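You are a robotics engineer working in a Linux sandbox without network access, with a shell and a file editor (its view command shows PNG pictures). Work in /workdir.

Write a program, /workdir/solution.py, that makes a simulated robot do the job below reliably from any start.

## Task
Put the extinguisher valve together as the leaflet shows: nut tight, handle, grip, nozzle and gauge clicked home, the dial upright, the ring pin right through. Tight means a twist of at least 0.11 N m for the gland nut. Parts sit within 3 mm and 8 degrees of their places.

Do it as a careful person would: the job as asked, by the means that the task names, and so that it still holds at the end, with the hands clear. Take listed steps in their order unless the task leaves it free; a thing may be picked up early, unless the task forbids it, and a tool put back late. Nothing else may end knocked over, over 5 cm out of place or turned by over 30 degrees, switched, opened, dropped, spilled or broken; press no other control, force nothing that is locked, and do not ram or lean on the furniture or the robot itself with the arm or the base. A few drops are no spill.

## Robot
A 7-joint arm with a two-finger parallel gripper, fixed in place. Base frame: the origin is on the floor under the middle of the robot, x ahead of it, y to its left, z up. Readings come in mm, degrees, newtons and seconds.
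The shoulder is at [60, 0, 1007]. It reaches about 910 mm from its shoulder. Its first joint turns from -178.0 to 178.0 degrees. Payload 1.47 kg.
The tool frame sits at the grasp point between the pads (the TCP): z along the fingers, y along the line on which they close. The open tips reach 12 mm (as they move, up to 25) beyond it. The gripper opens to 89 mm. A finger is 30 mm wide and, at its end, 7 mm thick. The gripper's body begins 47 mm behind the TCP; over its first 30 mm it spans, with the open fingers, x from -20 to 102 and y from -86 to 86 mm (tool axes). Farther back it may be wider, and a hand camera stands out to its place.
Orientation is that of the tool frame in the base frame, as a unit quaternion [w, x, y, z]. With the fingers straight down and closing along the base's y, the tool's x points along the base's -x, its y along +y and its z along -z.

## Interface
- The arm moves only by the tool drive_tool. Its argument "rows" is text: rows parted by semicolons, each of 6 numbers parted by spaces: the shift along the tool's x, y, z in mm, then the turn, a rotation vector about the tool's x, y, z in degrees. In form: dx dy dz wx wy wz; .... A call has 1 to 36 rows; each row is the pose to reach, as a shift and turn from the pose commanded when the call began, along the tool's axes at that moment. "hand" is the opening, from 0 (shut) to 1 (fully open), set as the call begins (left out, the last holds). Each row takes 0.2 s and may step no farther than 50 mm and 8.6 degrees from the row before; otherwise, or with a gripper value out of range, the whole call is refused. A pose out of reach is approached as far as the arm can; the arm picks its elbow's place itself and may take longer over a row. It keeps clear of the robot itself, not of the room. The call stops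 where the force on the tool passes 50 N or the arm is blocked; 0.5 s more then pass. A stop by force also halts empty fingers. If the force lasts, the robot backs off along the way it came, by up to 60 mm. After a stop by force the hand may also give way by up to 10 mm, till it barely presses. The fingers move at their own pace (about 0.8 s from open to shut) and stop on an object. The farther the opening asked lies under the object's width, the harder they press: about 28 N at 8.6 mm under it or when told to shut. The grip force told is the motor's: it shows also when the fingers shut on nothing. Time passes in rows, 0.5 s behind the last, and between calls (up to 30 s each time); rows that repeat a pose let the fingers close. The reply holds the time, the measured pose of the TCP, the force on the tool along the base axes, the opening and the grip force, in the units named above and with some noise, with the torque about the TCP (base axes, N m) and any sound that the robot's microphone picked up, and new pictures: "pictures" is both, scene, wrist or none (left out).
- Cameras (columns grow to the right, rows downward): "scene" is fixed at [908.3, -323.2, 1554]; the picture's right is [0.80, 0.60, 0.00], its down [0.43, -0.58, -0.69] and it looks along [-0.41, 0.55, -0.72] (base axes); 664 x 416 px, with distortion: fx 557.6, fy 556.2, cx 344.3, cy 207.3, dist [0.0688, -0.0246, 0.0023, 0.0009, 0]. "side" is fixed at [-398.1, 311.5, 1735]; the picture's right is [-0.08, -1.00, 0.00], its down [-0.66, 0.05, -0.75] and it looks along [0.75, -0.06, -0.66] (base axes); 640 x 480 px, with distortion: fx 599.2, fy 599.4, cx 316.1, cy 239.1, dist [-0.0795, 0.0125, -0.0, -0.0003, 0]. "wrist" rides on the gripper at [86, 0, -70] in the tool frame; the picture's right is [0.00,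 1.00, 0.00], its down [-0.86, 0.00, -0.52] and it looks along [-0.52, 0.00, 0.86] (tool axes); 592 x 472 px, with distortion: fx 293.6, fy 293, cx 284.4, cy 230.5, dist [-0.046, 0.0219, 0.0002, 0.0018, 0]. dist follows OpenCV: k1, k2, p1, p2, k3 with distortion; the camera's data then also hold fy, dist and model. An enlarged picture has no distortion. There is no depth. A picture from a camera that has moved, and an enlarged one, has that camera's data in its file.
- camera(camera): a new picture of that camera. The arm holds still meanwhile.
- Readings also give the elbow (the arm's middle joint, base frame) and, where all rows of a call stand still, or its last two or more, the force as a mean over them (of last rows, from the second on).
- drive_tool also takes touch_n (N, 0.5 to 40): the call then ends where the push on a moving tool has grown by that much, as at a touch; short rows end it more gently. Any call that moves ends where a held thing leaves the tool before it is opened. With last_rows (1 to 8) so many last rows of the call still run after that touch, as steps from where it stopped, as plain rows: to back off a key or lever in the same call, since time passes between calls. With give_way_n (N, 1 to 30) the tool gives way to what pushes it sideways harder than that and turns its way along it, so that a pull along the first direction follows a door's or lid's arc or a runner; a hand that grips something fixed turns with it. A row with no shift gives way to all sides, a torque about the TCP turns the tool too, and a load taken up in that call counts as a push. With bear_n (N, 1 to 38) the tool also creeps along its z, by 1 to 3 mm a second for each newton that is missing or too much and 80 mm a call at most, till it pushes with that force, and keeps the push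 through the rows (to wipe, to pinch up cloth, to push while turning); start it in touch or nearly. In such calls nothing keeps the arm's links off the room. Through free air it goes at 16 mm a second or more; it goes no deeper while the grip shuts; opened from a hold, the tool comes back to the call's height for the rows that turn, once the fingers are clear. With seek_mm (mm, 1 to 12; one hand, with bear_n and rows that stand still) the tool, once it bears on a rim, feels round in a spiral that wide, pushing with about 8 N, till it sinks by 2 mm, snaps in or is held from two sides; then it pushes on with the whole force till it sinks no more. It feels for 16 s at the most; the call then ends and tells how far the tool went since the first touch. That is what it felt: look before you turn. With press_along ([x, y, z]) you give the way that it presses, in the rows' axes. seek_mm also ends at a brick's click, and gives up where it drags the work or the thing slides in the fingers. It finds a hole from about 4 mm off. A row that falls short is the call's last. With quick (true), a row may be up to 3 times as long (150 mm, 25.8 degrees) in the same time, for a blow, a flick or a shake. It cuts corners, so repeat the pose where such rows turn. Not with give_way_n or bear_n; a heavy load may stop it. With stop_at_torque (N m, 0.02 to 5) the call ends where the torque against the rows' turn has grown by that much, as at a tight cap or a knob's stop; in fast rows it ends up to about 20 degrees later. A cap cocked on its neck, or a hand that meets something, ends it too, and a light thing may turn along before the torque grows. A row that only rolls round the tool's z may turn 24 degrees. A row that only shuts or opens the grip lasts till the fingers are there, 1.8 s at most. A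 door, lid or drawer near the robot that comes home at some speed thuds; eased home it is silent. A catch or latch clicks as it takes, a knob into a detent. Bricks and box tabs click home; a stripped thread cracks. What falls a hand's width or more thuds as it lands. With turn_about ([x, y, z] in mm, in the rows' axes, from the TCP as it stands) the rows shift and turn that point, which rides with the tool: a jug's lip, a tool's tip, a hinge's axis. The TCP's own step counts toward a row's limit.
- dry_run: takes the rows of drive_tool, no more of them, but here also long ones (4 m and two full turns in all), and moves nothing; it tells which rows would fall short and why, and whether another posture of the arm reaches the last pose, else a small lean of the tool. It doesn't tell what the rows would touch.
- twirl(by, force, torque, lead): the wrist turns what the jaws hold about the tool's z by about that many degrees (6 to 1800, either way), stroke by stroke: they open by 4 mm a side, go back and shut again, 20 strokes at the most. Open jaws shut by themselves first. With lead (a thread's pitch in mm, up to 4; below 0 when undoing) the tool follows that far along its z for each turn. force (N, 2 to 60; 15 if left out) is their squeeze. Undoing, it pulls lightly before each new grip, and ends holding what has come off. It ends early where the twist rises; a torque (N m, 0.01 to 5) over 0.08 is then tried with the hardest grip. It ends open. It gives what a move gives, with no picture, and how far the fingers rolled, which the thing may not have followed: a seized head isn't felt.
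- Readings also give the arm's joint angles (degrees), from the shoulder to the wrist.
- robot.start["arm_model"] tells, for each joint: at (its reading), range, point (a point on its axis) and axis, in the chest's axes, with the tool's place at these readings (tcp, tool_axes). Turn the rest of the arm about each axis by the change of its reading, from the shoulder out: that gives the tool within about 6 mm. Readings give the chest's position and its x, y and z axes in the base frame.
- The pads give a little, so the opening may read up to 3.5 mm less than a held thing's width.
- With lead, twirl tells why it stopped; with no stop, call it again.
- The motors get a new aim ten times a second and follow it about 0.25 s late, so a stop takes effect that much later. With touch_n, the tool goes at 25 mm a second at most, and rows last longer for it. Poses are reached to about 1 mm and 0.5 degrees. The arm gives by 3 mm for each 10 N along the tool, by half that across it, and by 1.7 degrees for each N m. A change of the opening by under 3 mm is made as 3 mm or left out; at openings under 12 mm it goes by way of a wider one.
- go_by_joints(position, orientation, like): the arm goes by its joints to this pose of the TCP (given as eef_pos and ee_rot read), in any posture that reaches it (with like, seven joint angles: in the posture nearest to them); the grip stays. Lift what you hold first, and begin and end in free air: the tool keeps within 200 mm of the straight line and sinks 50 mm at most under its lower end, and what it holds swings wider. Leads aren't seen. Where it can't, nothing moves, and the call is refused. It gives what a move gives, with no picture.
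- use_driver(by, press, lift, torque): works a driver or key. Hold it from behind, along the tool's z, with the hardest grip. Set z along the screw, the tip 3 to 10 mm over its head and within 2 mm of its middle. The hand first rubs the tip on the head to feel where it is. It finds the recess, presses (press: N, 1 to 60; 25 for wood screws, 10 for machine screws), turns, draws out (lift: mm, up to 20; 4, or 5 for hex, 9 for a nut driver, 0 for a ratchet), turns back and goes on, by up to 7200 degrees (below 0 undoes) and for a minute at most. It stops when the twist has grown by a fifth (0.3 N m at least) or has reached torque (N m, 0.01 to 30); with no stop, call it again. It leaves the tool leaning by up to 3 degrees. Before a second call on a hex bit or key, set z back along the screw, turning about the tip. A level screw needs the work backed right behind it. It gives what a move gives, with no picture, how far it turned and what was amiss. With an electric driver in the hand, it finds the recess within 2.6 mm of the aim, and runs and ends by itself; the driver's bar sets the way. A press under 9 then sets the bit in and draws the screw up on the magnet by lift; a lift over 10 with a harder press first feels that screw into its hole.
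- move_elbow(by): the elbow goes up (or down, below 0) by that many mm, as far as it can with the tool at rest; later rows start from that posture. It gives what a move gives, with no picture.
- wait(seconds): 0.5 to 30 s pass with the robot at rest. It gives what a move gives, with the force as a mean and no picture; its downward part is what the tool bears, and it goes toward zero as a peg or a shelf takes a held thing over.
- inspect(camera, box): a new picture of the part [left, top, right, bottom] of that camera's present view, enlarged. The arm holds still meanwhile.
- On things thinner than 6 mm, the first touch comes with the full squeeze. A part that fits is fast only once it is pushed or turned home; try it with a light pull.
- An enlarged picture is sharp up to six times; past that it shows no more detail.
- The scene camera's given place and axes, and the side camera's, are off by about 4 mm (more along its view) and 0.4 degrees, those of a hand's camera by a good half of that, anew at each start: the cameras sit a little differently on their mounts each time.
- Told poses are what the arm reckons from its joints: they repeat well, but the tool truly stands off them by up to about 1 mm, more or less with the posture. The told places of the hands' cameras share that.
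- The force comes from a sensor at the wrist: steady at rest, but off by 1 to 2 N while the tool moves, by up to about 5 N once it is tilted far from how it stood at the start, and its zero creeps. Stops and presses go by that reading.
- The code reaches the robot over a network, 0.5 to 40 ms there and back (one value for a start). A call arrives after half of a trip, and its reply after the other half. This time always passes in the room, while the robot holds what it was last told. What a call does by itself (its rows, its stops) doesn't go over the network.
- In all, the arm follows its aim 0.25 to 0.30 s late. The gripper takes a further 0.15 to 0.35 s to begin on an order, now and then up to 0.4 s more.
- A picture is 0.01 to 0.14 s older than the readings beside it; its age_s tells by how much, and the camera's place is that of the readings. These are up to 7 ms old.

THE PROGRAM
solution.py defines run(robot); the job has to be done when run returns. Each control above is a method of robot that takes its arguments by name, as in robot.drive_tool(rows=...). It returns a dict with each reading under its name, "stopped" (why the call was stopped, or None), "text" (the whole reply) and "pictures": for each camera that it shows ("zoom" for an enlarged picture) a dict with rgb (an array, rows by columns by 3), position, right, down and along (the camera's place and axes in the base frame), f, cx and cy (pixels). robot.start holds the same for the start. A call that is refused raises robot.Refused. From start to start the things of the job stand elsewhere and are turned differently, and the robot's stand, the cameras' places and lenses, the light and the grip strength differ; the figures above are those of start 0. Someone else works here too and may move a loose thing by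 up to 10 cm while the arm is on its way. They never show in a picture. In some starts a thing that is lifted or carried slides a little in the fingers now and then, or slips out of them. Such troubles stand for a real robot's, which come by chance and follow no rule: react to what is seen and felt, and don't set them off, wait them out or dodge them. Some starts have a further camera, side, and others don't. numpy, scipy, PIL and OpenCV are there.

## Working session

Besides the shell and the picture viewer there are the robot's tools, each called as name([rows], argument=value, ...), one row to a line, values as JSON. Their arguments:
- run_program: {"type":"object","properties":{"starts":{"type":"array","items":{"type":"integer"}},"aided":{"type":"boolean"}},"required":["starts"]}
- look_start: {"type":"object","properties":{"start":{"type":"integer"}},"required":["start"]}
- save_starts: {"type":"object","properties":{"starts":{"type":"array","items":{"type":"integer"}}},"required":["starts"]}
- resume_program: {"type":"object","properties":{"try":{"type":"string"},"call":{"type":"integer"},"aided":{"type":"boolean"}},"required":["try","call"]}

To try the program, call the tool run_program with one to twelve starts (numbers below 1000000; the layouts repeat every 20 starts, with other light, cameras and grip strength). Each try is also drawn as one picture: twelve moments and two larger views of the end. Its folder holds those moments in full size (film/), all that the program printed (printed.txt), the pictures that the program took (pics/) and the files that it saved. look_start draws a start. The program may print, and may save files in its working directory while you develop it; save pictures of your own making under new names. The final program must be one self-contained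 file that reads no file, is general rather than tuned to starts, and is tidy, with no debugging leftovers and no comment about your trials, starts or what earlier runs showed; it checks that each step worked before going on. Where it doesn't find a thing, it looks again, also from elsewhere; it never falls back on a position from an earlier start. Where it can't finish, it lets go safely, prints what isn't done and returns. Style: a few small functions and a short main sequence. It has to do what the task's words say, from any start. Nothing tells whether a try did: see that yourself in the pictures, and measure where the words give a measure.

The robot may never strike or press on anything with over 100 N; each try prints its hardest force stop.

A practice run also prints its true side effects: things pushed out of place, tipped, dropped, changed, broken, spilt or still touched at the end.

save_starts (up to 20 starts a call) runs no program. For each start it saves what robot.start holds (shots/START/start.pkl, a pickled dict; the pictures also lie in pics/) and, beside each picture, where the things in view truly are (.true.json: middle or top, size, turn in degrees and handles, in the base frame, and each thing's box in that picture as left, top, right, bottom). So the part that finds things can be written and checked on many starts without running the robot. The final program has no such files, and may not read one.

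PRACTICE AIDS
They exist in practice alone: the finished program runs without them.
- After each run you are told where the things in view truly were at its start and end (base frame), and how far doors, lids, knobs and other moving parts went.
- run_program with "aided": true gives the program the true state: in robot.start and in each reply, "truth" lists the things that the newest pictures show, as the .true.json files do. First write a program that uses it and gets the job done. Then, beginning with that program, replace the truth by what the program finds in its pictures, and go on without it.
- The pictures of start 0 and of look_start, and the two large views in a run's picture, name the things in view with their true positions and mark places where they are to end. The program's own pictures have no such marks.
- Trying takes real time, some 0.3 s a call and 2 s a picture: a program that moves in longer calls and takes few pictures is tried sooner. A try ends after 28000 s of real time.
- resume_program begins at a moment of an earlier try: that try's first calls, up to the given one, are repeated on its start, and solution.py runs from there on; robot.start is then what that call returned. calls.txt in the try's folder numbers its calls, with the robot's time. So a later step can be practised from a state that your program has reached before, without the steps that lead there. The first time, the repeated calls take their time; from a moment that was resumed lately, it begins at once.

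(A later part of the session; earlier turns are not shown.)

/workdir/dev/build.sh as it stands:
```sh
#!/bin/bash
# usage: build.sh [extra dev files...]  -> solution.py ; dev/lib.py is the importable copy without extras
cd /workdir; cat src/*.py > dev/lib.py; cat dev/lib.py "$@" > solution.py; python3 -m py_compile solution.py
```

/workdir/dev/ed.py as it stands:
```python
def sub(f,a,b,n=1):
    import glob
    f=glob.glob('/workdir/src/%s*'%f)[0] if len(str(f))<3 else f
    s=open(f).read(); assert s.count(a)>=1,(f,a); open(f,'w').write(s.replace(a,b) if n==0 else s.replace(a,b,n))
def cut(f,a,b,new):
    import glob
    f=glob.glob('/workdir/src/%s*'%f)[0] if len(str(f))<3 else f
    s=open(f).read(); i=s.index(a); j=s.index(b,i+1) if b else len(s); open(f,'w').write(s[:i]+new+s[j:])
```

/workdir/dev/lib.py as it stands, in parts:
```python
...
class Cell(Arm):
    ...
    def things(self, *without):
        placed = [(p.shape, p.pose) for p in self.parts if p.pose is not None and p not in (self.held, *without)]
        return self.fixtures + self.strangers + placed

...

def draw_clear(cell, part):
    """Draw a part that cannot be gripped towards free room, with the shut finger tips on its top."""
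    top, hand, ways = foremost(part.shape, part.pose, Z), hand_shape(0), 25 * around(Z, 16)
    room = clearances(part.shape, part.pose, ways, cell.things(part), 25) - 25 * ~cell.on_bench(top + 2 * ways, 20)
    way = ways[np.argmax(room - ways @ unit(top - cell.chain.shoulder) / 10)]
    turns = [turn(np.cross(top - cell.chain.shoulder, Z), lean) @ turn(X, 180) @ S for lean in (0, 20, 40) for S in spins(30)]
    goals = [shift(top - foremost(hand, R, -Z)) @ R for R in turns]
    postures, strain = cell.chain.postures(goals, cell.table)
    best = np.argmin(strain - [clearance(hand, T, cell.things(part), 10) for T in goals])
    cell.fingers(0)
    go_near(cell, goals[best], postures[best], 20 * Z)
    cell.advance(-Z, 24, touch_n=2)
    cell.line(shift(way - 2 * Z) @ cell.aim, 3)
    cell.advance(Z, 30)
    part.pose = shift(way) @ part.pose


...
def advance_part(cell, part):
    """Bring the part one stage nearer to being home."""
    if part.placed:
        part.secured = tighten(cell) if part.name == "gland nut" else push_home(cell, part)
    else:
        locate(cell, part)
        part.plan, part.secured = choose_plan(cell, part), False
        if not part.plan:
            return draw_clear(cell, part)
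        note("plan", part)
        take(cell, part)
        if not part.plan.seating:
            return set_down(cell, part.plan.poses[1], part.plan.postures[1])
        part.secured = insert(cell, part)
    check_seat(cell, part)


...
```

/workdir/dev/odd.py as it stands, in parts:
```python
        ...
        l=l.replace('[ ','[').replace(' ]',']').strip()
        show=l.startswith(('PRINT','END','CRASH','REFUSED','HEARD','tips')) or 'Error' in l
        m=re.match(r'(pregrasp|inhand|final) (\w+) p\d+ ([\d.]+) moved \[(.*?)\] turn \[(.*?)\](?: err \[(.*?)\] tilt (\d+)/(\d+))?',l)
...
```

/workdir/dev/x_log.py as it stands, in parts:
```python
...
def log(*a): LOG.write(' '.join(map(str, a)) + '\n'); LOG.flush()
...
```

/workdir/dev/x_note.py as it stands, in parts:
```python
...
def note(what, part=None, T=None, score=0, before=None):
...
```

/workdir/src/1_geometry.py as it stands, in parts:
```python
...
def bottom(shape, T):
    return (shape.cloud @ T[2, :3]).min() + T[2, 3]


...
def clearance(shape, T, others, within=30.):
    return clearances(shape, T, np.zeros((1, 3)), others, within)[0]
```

```bash
cd /workdir && cat > /tmp/e.py <<'EOF'
from ed import *
sub(9,'''        if not part.plan:
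            return draw_clear(cell, part)
''','''        if not part.plan or part.plan.cost > 15 and hemmed_in(cell, part):
            return draw_clear(cell, part)
''')
sub(9,'''def draw_clear(cell, part):
    """Draw a part that cannot be gripped towards free room, with the shut finger tips on its top."""
''','''def hemmed_in(cell, part):
    return bottom(part.shape, part.pose) < cell.table + 3 and clearance(part.shape, part.pose, cell.things(part)) < 10


def draw_clear(cell, part):
    """Draw a part towards free room, with the shut finger tips on its top."""
    note("DRAG")
''')
sub('dev/odd.py',"'HEARD','tips'","'HEARD','tips','DRAG'")
EOF
dev/py /tmp/e.py && bash dev/build.sh dev/x_log.py dev/x_note.py && dev/py dev/mock.py 13 v 2>&1 | tail -8
```

```text
  plan grip True 4.0(1,0)
  plan ring pin True 2.9(14,90)
  plan gauge False 17.2(30,30)
  plan gauge False 6.7(60,30)
  plan gauge True 1.9(15,79)
  plan nozzle False 12.6(15,4)
  plan nozzle True 2.6(40,46)
13 11111111 328 calls 72s
```

run_program(starts=[13,7,12,14,1,18], aided=true)

```text
start 13: the program ran to its end; ended at 1323 s after 702 calls; force stops 0; side effects: none; picture: runs/027_start13/film.png
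truly, at the start (base frame, mm): valve spring middle [581.0, 83.0, 762.0], turned 171.0 degrees; valve stem middle [607.0, 130.0, 772.0], turned -45.0 degrees; ring pin middle [737.0, 158.0, 791.0], turned -38.0 degrees; gland nut middle [393.0, 197.0, 758.0], turned -26.0 degrees; carrying handle middle [485.0, 372.0, 769.0], turned -43.0 degrees; squeeze grip middle [353.0, 327.0, 758.0], turned -147.0 degrees; pressure gauge middle [812.0, 74.0, 765.0], turned 60.0 degrees; nozzle middle [782.0, 42.0, 759.0], turned 99.0 degrees; valve parts holder middle [723.0, 90.0, 762.0], turned -38.0 degrees
truly, at the end (base frame, mm): valve spring middle [581.0, 249.0, 826.0], turned -176.0 degrees; valve stem middle [581.0, 250.0, 851.0], turned -30.0 degrees; ring pin middle [565.0, 250.0, 870.0], turned 134.0 degrees; gland nut middle [581.0, 249.0, 848.0], turned 125.0 degrees; carrying handle middle [558.0, 272.0, 855.0], turned -45.0 degrees; squeeze grip middle [560.0, 270.0, 882.0], turned -45.0 degrees; pressure gauge middle [840.0, 66.0, 762.0], turned 168.0 degrees; nozzle middle [782.0, 42.0, 759.0], turned 99.0 degrees; valve parts holder middle [723.0, 90.0, 763.0], turned -38.0 degrees
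the grip is no longer where it was; trying again
the grip did not go in; trying again
the grip did not go in; trying again
Stopped: the gauge was not found. Not done: gauge, nozzle.

start 7: the program ran to its end; ended at 934 s after 514 calls; force stops 0; side effects: none; picture: runs/027_start7/film.png
truly, at the start (base frame, mm): valve spring middle [684.0, 73.0, 762.0], turned -56.0 degrees; valve stem middle [567.0, -89.0, 772.0], turned 57.0 degrees; ring pin middle [543.0, 144.0, 791.0], turned -54.0 degrees; gland nut middle [392.0, 144.0, 758.0], turned -129.0 degrees; carrying handle middle [370.0, 377.0, 769.0], turned 95.0 degrees; squeeze grip middle [252.0, 306.0, 758.0], turned 2.0 degrees; pressure gauge middle [630.0, 219.0, 762.0], turned 129.0 degrees; nozzle middle [550.0, 22.0, 759.0], turned -57.0 degrees; valve parts holder middle [510.0, 83.0, 762.0], turned -54.0 degrees; tap bonnet middle [680.0, -20.0, 759.0], turned 135.0 degrees; leaflet middle [623.0, 449.0, 883.0], turned -50.0 degrees
truly, at the end (base frame, mm): valve stem middle [440.0, 249.0, 851.0], turned 103.0 degrees; ring pin middle [424.0, 250.0, 870.0], turned -45.0 degrees; gland nut middle [440.0, 249.0, 848.0], turned -113.0 degrees; carrying handle middle [417.0, 272.0, 855.0], turned -45.0 degrees; squeeze grip middle [419.0, 270.0, 882.0], turned -45.0 degrees; pressure gauge middle [417.0, 226.0, 811.0], turned -45.0 degrees; nozzle middle [474.0, 215.0, 811.0], turned -136.0 degrees; valve parts holder middle [510.0, 83.0, 763.0], turned -55.0 degrees; tap bonnet middle [680.0, -20.0, 759.0], turned 135.0 degrees; leaflet middle [623.0, 449.0, 883.0], turned -50.0 degrees
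the grip did not go in; trying again

start 12: the program ran to its end; ended at 1076 s after 574 calls; force stops 0; side effects: none; picture: runs/027_start12/film.png
truly, at the start (base frame, mm): valve spring middle [471.0, 189.0, 757.0], turned -45.0 degrees; valve stem middle [470.0, 165.0, 772.0], turned -97.0 degrees; ring pin middle [635.0, 185.0, 791.0], turned -47.0 degrees; gland nut middle [441.0, 98.0, 758.0], turned 35.0 degrees; carrying handle middle [418.0, 376.0, 769.0], turned 149.0 degrees; squeeze grip middle [365.0, 203.0, 758.0], turned -52.0 degrees; pressure gauge middle [770.0, 144.0, 762.0], turned 68.0 degrees; nozzle middle [624.0, 37.0, 759.0], turned -83.0 degrees
truly, at the end (base frame, mm): valve spring middle [511.0, 249.0, 826.0], turned 35.0 degrees; valve stem middle [511.0, 249.0, 851.0], turned -82.0 degrees; ring pin middle [494.0, 249.0, 870.0], turned -45.0 degrees; gland nut middle [511.0, 249.0, 848.0], turned 65.0 degrees; carrying handle middle [487.0, 272.0, 855.0], turned -44.0 degrees; squeeze grip middle [489.0, 270.0, 882.0], turned -45.0 degrees; pressure gauge middle [488.0, 226.0, 811.0], turned -45.0 degrees; nozzle middle [546.0, 214.0, 811.0], turned -138.0 degrees
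the grip did not go in; trying again

start 14: the program ran to its end; ended at 908 s after 519 calls; force stops 1, the hardest at 50 N; side effects: none; picture: runs/027_start14/film.png
truly, at the start (base frame, mm): valve spring middle [496.0, 23.0, 762.0], turned -156.0 degrees; valve stem middle [537.0, 350.0, 772.0], turned -60.0 degrees; ring pin middle [577.0, 245.0, 791.0], turned -30.0 degrees; gland nut middle [389.0, 350.0, 758.0], turned 155.0 degrees; carrying handle middle [434.0, 451.0, 769.0], turned 114.0 degrees; squeeze grip middle [275.0, 321.0, 758.0], turned 29.0 degrees; pressure gauge middle [629.0, 212.0, 772.0], turned -30.0 degrees; nozzle middle [601.0, 27.0, 759.0], turned -49.0 degrees; valve parts holder middle [573.0, 176.0, 762.0], turned -30.0 degrees
truly, at the end (base frame, mm): valve spring middle [476.0, 285.0, 826.0], turned 10.0 degrees; valve stem middle [475.0, 284.0, 851.0], turned -61.0 degrees; ring pin middle [459.0, 285.0, 870.0], turned -46.0 degrees; gland nut middle [475.0, 284.0, 848.0], turned 157.0 degrees; carrying handle middle [452.0, 307.0, 855.0], turned -45.0 degrees; squeeze grip middle [454.0, 305.0, 882.0], turned -45.0 degrees; pressure gauge middle [453.0, 262.0, 811.0], turned -45.0 degrees; nozzle middle [510.0, 250.0, 811.0], turned 51.0 degrees; valve parts holder middle [573.0, 177.0, 763.0], turned -31.0 degrees
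the grip did not go in; trying again

start 1: the program ran to its end; ended at 2090 s after 1411 calls; force stops 0; side effects: none; picture: runs/027_start1/film.png
truly, at the start (base frame, mm): valve spring middle [704.0, -18.0, 780.0], turned 93.0 degrees; valve stem middle [735.0, 194.0, 772.0], turned 18.0 degrees; ring pin middle [750.0, 78.0, 791.0], turned -46.0 degrees; gland nut middle [540.0, 121.0, 758.0], turned 66.0 degrees; carrying handle middle [563.0, 392.0, 769.0], turned -38.0 degrees; squeeze grip middle [440.0, 273.0, 758.0], turned -137.0 degrees; pressure gauge middle [851.0, 130.0, 762.0], turned -174.0 degrees; nozzle middle [747.0, -10.0, 786.0], turned 134.0 degrees
truly, at the end (base frame, mm): valve spring middle [617.0, 214.0, 826.0], turned 96.0 degrees; valve stem middle [617.0, 214.0, 851.0], turned 33.0 degrees; ring pin middle [750.0, 78.0, 791.0], turned -46.0 degrees; gland nut middle [617.0, 214.0, 848.0], turned 97.0 degrees; carrying handle middle [594.0, 237.0, 855.0], turned -45.0 degrees; squeeze grip middle [406.0, 278.0, 758.0], turned 30.0 degrees; pressure gauge middle [851.0, 130.0, 762.0], turned -174.0 degrees; nozzle middle [747.0, -10.0, 786.0], turned 134.0 degrees
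the grip did not go in; trying again
the grip did not go in; trying again
the grip did not go in; trying again
the grip slipped out of the fingers; trying again
the grip did not go in; trying again
the grip did not go in; trying again
the grip did not go in; trying again
the way to a hold is out of reach; trying again
the way to a hold is out of reach; trying again
the grip did not go in; trying again
the grip slipped out of the fingers; trying again
the grip did not go in; trying again
the grip slipped out of the fingers; trying again
the grip did not go in; trying again
the grip did not go in; trying again
the grip did not go in; trying again
the grip did not go in; trying again
Stopped: the grip could not be fitted. Not done: grip, ring pin, gauge, nozzle.

start 18: the program ran to its end; ended at 3892 s after 2333 calls; force stops 0; side effects: none; picture: runs/027_start18/film.png
truly, at the start (base frame, mm): valve spring middle [355.0, -175.0, 762.0], turned -48.0 degrees; valve stem middle [353.0, -266.0, 772.0], turned -156.0 degrees; ring pin middle [446.0, -407.0, 791.0], turned -101.0 degrees; gland nut middle [305.0, -223.0, 758.0], turned 161.0 degrees; carrying handle middle [512.0, -134.0, 769.0], turned 104.0 degrees; squeeze grip middle [372.0, -67.0, 758.0], turned 164.0 degrees; pressure gauge middle [439.0, -539.0, 762.0], turned -86.0 degrees; nozzle middle [373.0, -455.0, 786.0], turned 79.0 degrees; valve parts holder middle [379.0, -425.0, 762.0], turned -101.0 degrees
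truly, at the end (base frame, mm): valve spring middle [438.0, -235.0, 826.0], turned -40.0 degrees; valve stem middle [437.0, -235.0, 851.0], turned -126.0 degrees; ring pin middle [426.0, -223.0, 870.0], turned -90.0 degrees; gland nut middle [437.0, -235.0, 848.0], turned -154.0 degrees; carrying handle middle [437.0, -202.0, 855.0], turned -90.0 degrees; squeeze grip middle [437.0, -205.0, 882.0], turned -90.0 degrees; pressure gauge middle [405.0, -235.0, 811.0], turned -90.0 degrees; nozzle middle [534.0, -15.0, 778.0], turned 75.0 degrees; valve parts holder middle [379.0, -425.0, 763.0], turned -101.0 degrees
the grip did not go in; trying again
the grip has slid too far in the fingers; trying again
the grip did not go in; trying again
the grip did not go in; trying again
the grip did not go in; trying again
no free way was found; trying again
the nozzle did not go in; trying again
the nozzle was not gripped properly; trying again
the nozzle is no longer where it was; trying again
the nozzle was not gripped properly; trying again
the nozzle is no longer where it was; trying again
the nozzle was not gripped properly; trying again
the nozzle is no longer where it was; trying again
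the nozzle is no longer where it was; trying again
the nozzle was not gripped properly; trying again
the nozzle is no longer where it was; trying again
the nozzle was not gripped properly; trying again
the nozzle was not gripped properly; trying again
the nozzle was not gripped properly; trying again
the nozzle is no longer where it was; trying again
the nozzle was not gripped properly; trying again
the nozzle was not gripped properly; trying again
the nozzle is no longer where it was; trying again
the nozzle was not gripped properly; trying again
Stopped: the nozzle could not be fitted. Not done: nozzle.
```

```bash
cd /workdir && cat > dev/seg.sh <<'EOF'
#!/bin/bash
# seg.sh RUN START 'from-regex' [nth] [lines] [skip-to-regex]: compact log segment
awk -v p="$3" -v n="${4:-1}" '$0~p{c++} c>=n' /workdir/runs/$(printf %03d $1)_start$2/log.txt | awk -v p="${6:-.}" '$0~p{g=1} g' | grep -v "picture" | sed 's/  */ /g; s/\[drive\] t=[0-9.]* r=[0-9]*//; s/ t=[0-9.]* r=[0-9]*//; s/\[ /[/g; s/ \]/]/g; s/stopped in row/st/; s/: the force on the tool.*//; s/\[(.the tool went since the first touch/went/; s/\. / /g; s/\.\]/]/g' | cut -c1-${W:-120} | head -${5:-30}
EOF
chmod +x dev/seg.sh; dev/seg.sh 27 7 "PLAN grip" 1 1; dev/seg.sh 27 7 "PLAN grip" 1 34 inhand; for s in 13 7 12 14 1 18; do echo $s $(sed -n '/PLAN grip/,/CHECKPOINT ring/p' runs/027_start$s/log.txt | grep -E "PLAN|left|pressed" | sed 's/call.*//; s/PLAN grip rest//; s/w 27.8 tilts//; s/at .*//; s/left //; s/pressed/p/' | head -24); done
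```

```text
PLAN grip rest 0 SEAT 3.9 w 27.8 tilts [14, 15] at [-173 -91 8] call 224
 inhand grip p64 0.90 moved [-0.1 0.2 -0.4] turn [0 -0.2 -0] err [-0.2 0.3 -0.5] tilt 1/1
 host p66 0.00 moved [-0.2 0 0] turn [-0 0 -0]
 241  [26.1 -0.4 175.8] w 27.9 F [-0.4 -0.1 -1] | [-29 0 147] 1/-45.0 tool [46.7 0.6 41.3] 
 242  [26.1 0.6 174.5] w 27.9 F [-0.3 0 -0.9] | [-29 0 147] 0/-45.0 tool [46.3 -0.2 40.8] 
 243  [25.6 0.4 160.8] w 27.9 F [-1.2 -0.5 0.5] | [-30 1 133] 1/-45.0 tool [46.4 0.7 41.1] st 8
 left 1.7 call 243
 244  [25.9 0.5 160.7] w 27.9 F [-2.7 -0.5 3.3] | [-30 1 133] 1/-45.0 tool [46.6 0.6 41.1] 
 245  [25.7 0.6 160.6] w 27.9 F [-2 -1.6 8.2] | [-30 1 133] 1/-45.0 tool [46.5 0.5 41] 
 246  [25.8 0.7 160.2] w 27.9 F [-2.1 -2.8 11.3] | [-30 1 133] 1/-45.0 tool [46.6 0.4 40.8] 
 247  [26.1 0.7 158.9] w 27.9 F [-1.5 -2.6 13.4] | [-30 1 134] 4/-45.0 tool [47.5 0.3 38.6] 
 248  [26 0.6 158.9] w 27.9 F [-1.8 -2.3 17.6] | [-30 1 134] 4/-45.0 tool [47.5 0.3 38.5] 
 249  [26 0.6 158.8] w 27.9 F [-0.7 -2.8 21.1] | [-30 1 134] 4/-45.0 tool [47.6 0.4 38.3] 
 250  [26 0.5 158.7] w 27.9 F [-0.6 -2.1 24] | [-30 1 135] 4/-45.0 tool [48 0.4 37.1] 
 251  [26.1 0.5 158.5] w 27.9 F [-1.3 -4.9 29.5] | [-30 1 135] 5/-44.0 tool [48.1 0.3 37] 
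 252  [26.3 0.3 158.4] w 27.9 F [-0.6 -2.7 31.5] | [-30 1 136] 5/-44.0 tool [48.6 0.2 35.9] 
 253  [26.5 0.3 157.9] w 27.9 F [-0.8 -4.5 34.6] | [-29 1 137] 7/-44.0 tool [47.9 0.3 34.1] 
 254  [26.6 0.4 156.3] w 27.9 F [0.1 -4.2 36.7] | [-29 1 139] 9/-44.0 tool [49.1 0.1 30.6] 
 255  [26.6 0.4 156.3] w 27.9 F [-0.3 -4.2 41.1] | [-29 1 139] 9/-44.0 tool [49 0 30.6] 
 256  [26.6 0.1 157.5] w 27.9 F [-1.8 -0.8 3.7] | [-29 1 140] 9/-44.0 tool [49 0.4 30.8] 
 pressed -1.7 call 256
 257  [27.9 -0.3 173.6] w 27.9 F [-0.3 0.3 -1.4] | [-28 0 156] 9/-44.0 tool [49.5 0 31] 
 258  [26.6 -0.8 174.7] w 27.9 F [-0.3 0.4 -0.9] | [-29 -1 157] 9/-45.0 tool [48.8 0.2 31.1] 
 inhand grip p67 0.66 moved [1.1 -0 0.7] turn [-0 -0 0] err [-0.6 0 9.3] tilt 9/0
 host p69 0.00 moved [-0.1 0.1 -0] turn [-0 0 -0.1]
 262  [25.6 -0.4 173.5] w 27.9 F [-0.4 0.1 -0.6] | [-29 0 156] 9/-45.0 tool [48.6 0.5 30.9] 
 263  [25.6 -0.2 174.7] w 27.9 F [-0.4 0.4 -1.1] | [-29 0 157] 9/-45.0 tool [48.5 0.3 31] 
 264  [26.6 0.8 158] w 27.9 F [-0.6 -0.6 3.1] | [-29 1 141] 9/-45.0 tool [48.9 0 30.4] st 9
 left -0.4 call 264
 265  [26.7 1.2 157.1] w 27.9 F [-0.5 -0.8 4.9] | [-29 1 140] 9/-45.0 tool [49.1 -0.5 30.6] 
 266  [26.6 0.6 156.4] w 27.9 F [-1.3 -2.2 8.1] | [-29 1 139] 9/-45.0 tool [48.9 0.2 30.8] 
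 267  [26.6 0.5 156.4] w 27.9 F [-1.5 -3.8 12.7] | [-29 1 139] 9/-45.0 tool [48.9 0.3 30.8] 
 268  [26.6 0.4 156.3] w 27.9 F [-1.8 -4.6 17.3] | [-29 1 139] 9/-45.0 tool [49 0.2 30.7] 
 269  [26.6 0.3 156.3] w 27.9 F [-1.7 -4 20.3] | [-29 1 139] 9/-44.0 tool [48.9 0.4 30.7] 
 270  [26.6 0.3 156.3] w 27.9 F [-2.6 -6.3 25.8] | [-29 1 139] 9/-44.0 tool [48.9 0.3 30.7] 
13 0 SEAT 4.0 [0, 0] 0 SEAT 4.6 [14, 15] 1.7 p -1.6 0.3 p -0.2 0 SEAT 4.7 [14, 15] 0.7 p -0.6 -0.4 p -4.0 0 SEAT 5.1 [0, 0] 1.0 p -1.4 clicked
7 0 SEAT 3.9 [14, 15] 1.7 p -1.7 -0.4 p -2.0 0 SEAT 4.0 [0, 0] 1.4 p 0.1 clicked
12 0 SEAT 3.6 [15, 14] 1.2 p -2.2 4.2 p -0.9 0 SEAT 3.6 [15, 14] 1.3 p -0.6 clicked
14 0 SEAT 3.6 [15, 15] 0.6 p -0.4 0.1 p -3.5 0 SEAT 4.0 [0, 0] 0.9 p -0.6 clicked
1 0 SEAT 4.0 [0, 0] 0.2 p -0.4 0.1 p 0.0 0 SEAT 4.1 [15, 15] 1.3 p -3.4 3.8 p -0.9 0 SEAT 5.0 [0, 0] 2.9 p -0.1 2.2 p -0.7 0 SEAT 5.1 [14, 15] 486 v t=791.4 r=726 [-173.8 -137.5 140.9] w 0.0 F [-1. -0.3 0.7] | [-173. -87. 8.] 0/-143.0 tool [ 14.6 -1.5 141.3] stopped in row 3: the held thing the tool; the commande 0 SEAT 6.0 [0, 0] 8.1 1.3 p -0.2 6.6 2.0 p -0.8
18 0 SEAT 6.8 [45, 44] 0.4 p -1.1 0.4 p -0.7 0 SEAT 7.8 [44, 44] 0.9 p -1.6 0 SEAT 8.8 [44, 44] 0.6 p -5.4 -2.3 p -3.1 0 SEAT 8.9 [37, 37] 0.3 p 0.2 0.5 p 0.6 0 STOPOVER 8.4 [15, 15] 0 SEAT 3.6 [14, 15] 0.6 p -1.5 -0.4 p -2.3
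```

```bash
cd /workdir && dev/seg.sh 27 1 "PLAN grip" 1 17 left; dev/seg.sh 27 13 "PLAN grip" 4 14 left;  dev/seg.sh 27 18 "PLAN grip" 1 15 left; dev/seg.sh 27 12 "PLAN grip" 2 10 left
```

```text
 left 0.2 call 250
 251  [19.6 0.6 159.3] w 28.1 F [-0.4 -0.8 3.3] | [-30 2 133] 0/-45.0 tool [49.2 0.7 26] 
 252  [19.8 0.9 159.2] w 28.1 F [-1.2 -2.4 7.5] | [-30 2 133] 0/-45.0 tool [49.3 0.4 26] 
 253  [19.8 0.8 159.2] w 28.1 F [-0.9 -1.7 9.7] | [-30 2 133] 0/-45.0 tool [49.3 0.5 26] 
 254  [19.8 0.7 159.1] w 28.1 F [-1.8 -1.8 13.1] | [-30 2 133] 0/-45.0 tool [49.4 0.5 25.8] 
 255  [19.8 0.6 159] w 28.1 F [-1.2 -1.8 15.2] | [-30 2 133] 1/-45.0 tool [49.4 0.6 25.6] 
 256  [20 0.7 158.2] w 28.1 F [-1.9 -3.3 18.7] | [-30 2 134] 1/-45.0 tool [49.6 0.5 23.7] 
 257  [20.1 0.5 157.6] w 28.1 F [-1 -0.8 19.2] | [-30 2 134] 2/-45.0 tool [49.7 0.6 23] 
 258  [20.1 0.4 157.3] w 28.1 F [-1.4 -1.4 21.9] | [-30 2 135] 3/-45.0 tool [49.8 0.7 21.8] 
 259  [20.1 0.4 157.3] w 28.1 F [-0.9 -1.9 25.5] | [-30 2 135] 3/-45.0 tool [49.8 0.7 21.7] 
 260  [20.1 0.3 157.3] w 28.1 F [-0.3 -2 28.3] | [-30 2 135] 3/-45.0 tool [49.8 0.8 21.7] 
 261  [20.1 0.3 157.3] w 28.1 F [-1 -3.5 32.2] | [-30 2 135] 3/-45.0 tool [49.8 0.8 21.7] 
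 262  [20 0.3 157.3] w 28.1 F [-0.7 -2.4 34.3] | [-30 2 135] 3/-45.0 tool [49.7 0.6 21.6] 
 263  [20.1 0.3 157.3] w 28.1 F [-1.4 -3.7 38.2] | [-30 2 135] 3/-45.0 tool [49.8 0.6 21.6] 
 264  [20 0.3 157.3] w 28.1 F [-0.8 -4.1 40.7] | [-30 2 135] 3/-45.0 tool [49.8 0.6 21.5] 
 265  [20 0.4 158.7] w 28.1 F [-1.1 -0.6 1.8] | [-30 2 136] 3/-45.0 tool [49.8 0.5 21.9] 
 pressed -0.4 call 265
 left 1.0 call 526
 527  [19.7 1 160.5] w 28.1 F [0 -0.3 3.1] | [-30 1 132] 0/-45.0 tool [-49.4 -0.6 28.4] 
 528  [19.8 1.1 160.3] w 28.1 F [-0.5 -2.4 7.6] | [-30 1 132] 0/-45.0 tool [-49.4 -0.7 28.2] 
 529  [19.9 0.9 160.3] w 28.1 F [-0.7 -1.2 9.7] | [-30 1 132] 0/-45.0 tool [-49.5 -0.8 28.3] 
 530  [19.9 1.1 160.2] w 28.1 F [-0.7 -3.5 14] | [-30 1 132] 0/-45.0 tool [-49.5 -0.6 28.3] 
 531  [19.9 0.9 160.1] w 28.1 F [-0.9 -2.5 16] | [-30 1 132] 1/-45.0 tool [-49.5 -0.6 28.1] 
 532  [19.6 0.9 159.5] w 28.1 F [-0.4 -2.9 18.4] | [-30 1 132] 1/-45.0 tool [-49.4 -0.4 27.2] 
 533  [19.8 0.9 159] w 28.1 F [-0.9 -3.5 20.2] | [-30 1 132] 2/-45.0 tool [-49.6 -0.4 26.7] 
 534  [20 0.9 158.7] w 28.1 F [-0.5 -2.7 22.8] | [-30 1 133] 2/-45.0 tool [-49.8 -0.4 25.3] 
 535  [19.4 0.5 158] w 28.1 F [-1.8 -4.1 26.6] | [-30 1 132] 1/-45.0 tool [-49.5 -0.8 25.1] snap 
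 536  [19.1 0.5 158.2] w 28.1 F [-0.8 -0.4 2.4] | [-30 1 131] 0/-45.0 tool [-49.4 -0.8 25.8] 
 pressed -1.4 clicked call 536
 537  [19.2 0.4 157.8] w 37.3 F [0.1 0.4 -0.1] | [-30 1 131] 0/-45.0 
 538  [18.6 -0.1 198.2] w 37.3 F [-0.1 0.1 0.1] | [-30 1 131] 0/-45.0 
 left 0.4 call 238
 239  [19.5 0.9 156.7] w 28.1 F [0.3 -2.8 4.9] | [-30 0 133] 0/-90.0 tool [51.7 -0.8 -17.9] 
 240  [19.5 1 156.6] w 28.1 F [-0.5 -3.7 10.3] | [-30 0 133] 0/-90.0 tool [51.6 -0.9 -17.9] 
 241  [19.6 0.8 155.8] w 28.1 F [0.6 -2.6 12.4] | [-30 0 134] 2/-90.0 tool [50.4 -0.7 -19.4] 
 242  [19.5 0.9 154.7] w 28.1 F [0.6 -3.1 15] | [-30 0 135] 4/-90.0 tool [48.8 -0.8 -20.8] 
 243  [19.6 0.8 154.7] w 28.1 F [-0.3 -4 20.2] | [-30 0 136] 4/-90.0 tool [48.3 -0.8 -21.5] 
 244  [19.6 0.8 154.4] w 28.1 F [-0.9 -5.4 23.9] | [-29 0 136] 5/-90.0 tool [47.3 -0.9 -21.1] 
 245  [19.6 0.8 154.4] w 28.1 F [0.4 -4.2 27.1] | [-29 0 136] 5/-90.0 tool [47.2 -0.8 -21.3] 
 246  [19.5 0.8 154.4] w 28.1 F [-0.3 -4.7 32.5] | [-29 0 136] 5/-90.0 tool [47.1 -0.7 -21.4] 
 247  [19.5 0.8 154.4] w 28.1 F [-0.8 -6.4 36.5] | [-29 0 136] 5/-90.0 tool [47.1 -0.7 -21.3] 
 248  [19.5 0.7 154.3] w 28.1 F [0.2 -5.8 41.2] | [-29 0 136] 5/-90.0 tool [46.9 -0.7 -21.6] 
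 249  [19.4 0.5 155.3] w 28.1 F [-0.3 -3.9 5] | [-30 0 137] 5/-89.0 tool [47.5 -0.6 -22.3] 
 pressed -1.1 call 249
 250  [19.3 0.4 171.6] w 28.1 F [0.6 -1.8 0.4] | [-30 0 153] 5/-89.0 tool [47.6 -0.5 -22.1] 
 251  [19.5 0.1 172.3] w 28.1 F [0.4 -1.7 0.4] | [-30 0 155] 6/-90.0 tool [47.3 -0.3 -22.2] 
 left 1.3 call 385
 386  [26.2 0.5 160.6] w 28.1 F [0.7 -0.5 3.3] | [-30 1 133] 0/-45.0 tool [-47.4 0.2 41.6] 
 387  [26.4 1 160.5] w 28.1 F [1 -0.8 7.5] | [-30 1 133] 0/-45.0 tool [-46.9 0.1 41.4] 
 388  [26.6 0.7 160.4] w 28.1 F [0.6 0 10] | [-30 1 133] 1/-45.0 tool [-47.1 -0.2 41.4] 
 389  [26.9 1 159.4] w 28.1 F [0.3 -1.4 13.7] | [-30 1 134] 2/-45.0 tool [-47.7 0 39.6] 
 390  [26.9 0.9 158.7] w 28.1 F [1.1 -1.8 15.1] | [-30 1 134] 3/-45.0 tool [-48.1 0.2 38.8] 
 391  [26.4 0.6 158.7] w 28.1 F [-0.1 -1.7 18.6] | [-30 1 133] 1/-45.0 tool [-47.8 0 39] snap 
 392  [26.2 0.6 158.8] w 28.1 F [0.6 -0.4 0.4] | [-30 1 133] 1/-45.0 tool [-48.4 0.6 39.1] 
 pressed -0.6 clicked call 392
 393  [26.2 0.6 158.7] w 37.1 F [0.9 -0.1 -0.1] | [-30 1 132] 0/-45.0 
```

```bash
cd /workdir; wc -l src/*.py; ls dev
```

```text
  241 src/1_geometry.py
  129 src/2_models.py
  241 src/3_vision.py
  171 src/4_arm.py
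  130 src/5_parts.py
  122 src/6_cell.py
  201 src/7_find.py
  109 src/8_plan.py
  271 src/9_job.py
 1615 total
base0.py
body.pkl
body2.pkl
build.sh
calls.sh
e1.py
e10.py
e11.py
e12.py
e13.py
e14.py
e2.py
e3.py
e4.py
e5.py
e6.py
e7.py
e8.py
e9.py
ed.py
ex.py
g1.py
k1.py
kin1.py
lib.py
m1.py
m2.py
m3.py
m4.py
m5.py
mock.py
odd.py
py
seeks.py
seg.sh
show.sh
slides.py
snaps.py
t1.py
t10.py
t11.py
t12.py
t13.py
t14.py
t15.py
t16.py
t17.py
t18.py
t19.py
t2.py
t20.py
t21.py
t22.py
t23.py
t3.py
t4.py
t5.py
t6.py
t7.py
t8.py
t9.py
tools.py
vis0.py
x_common.py
x_log.py
x_note.py
```

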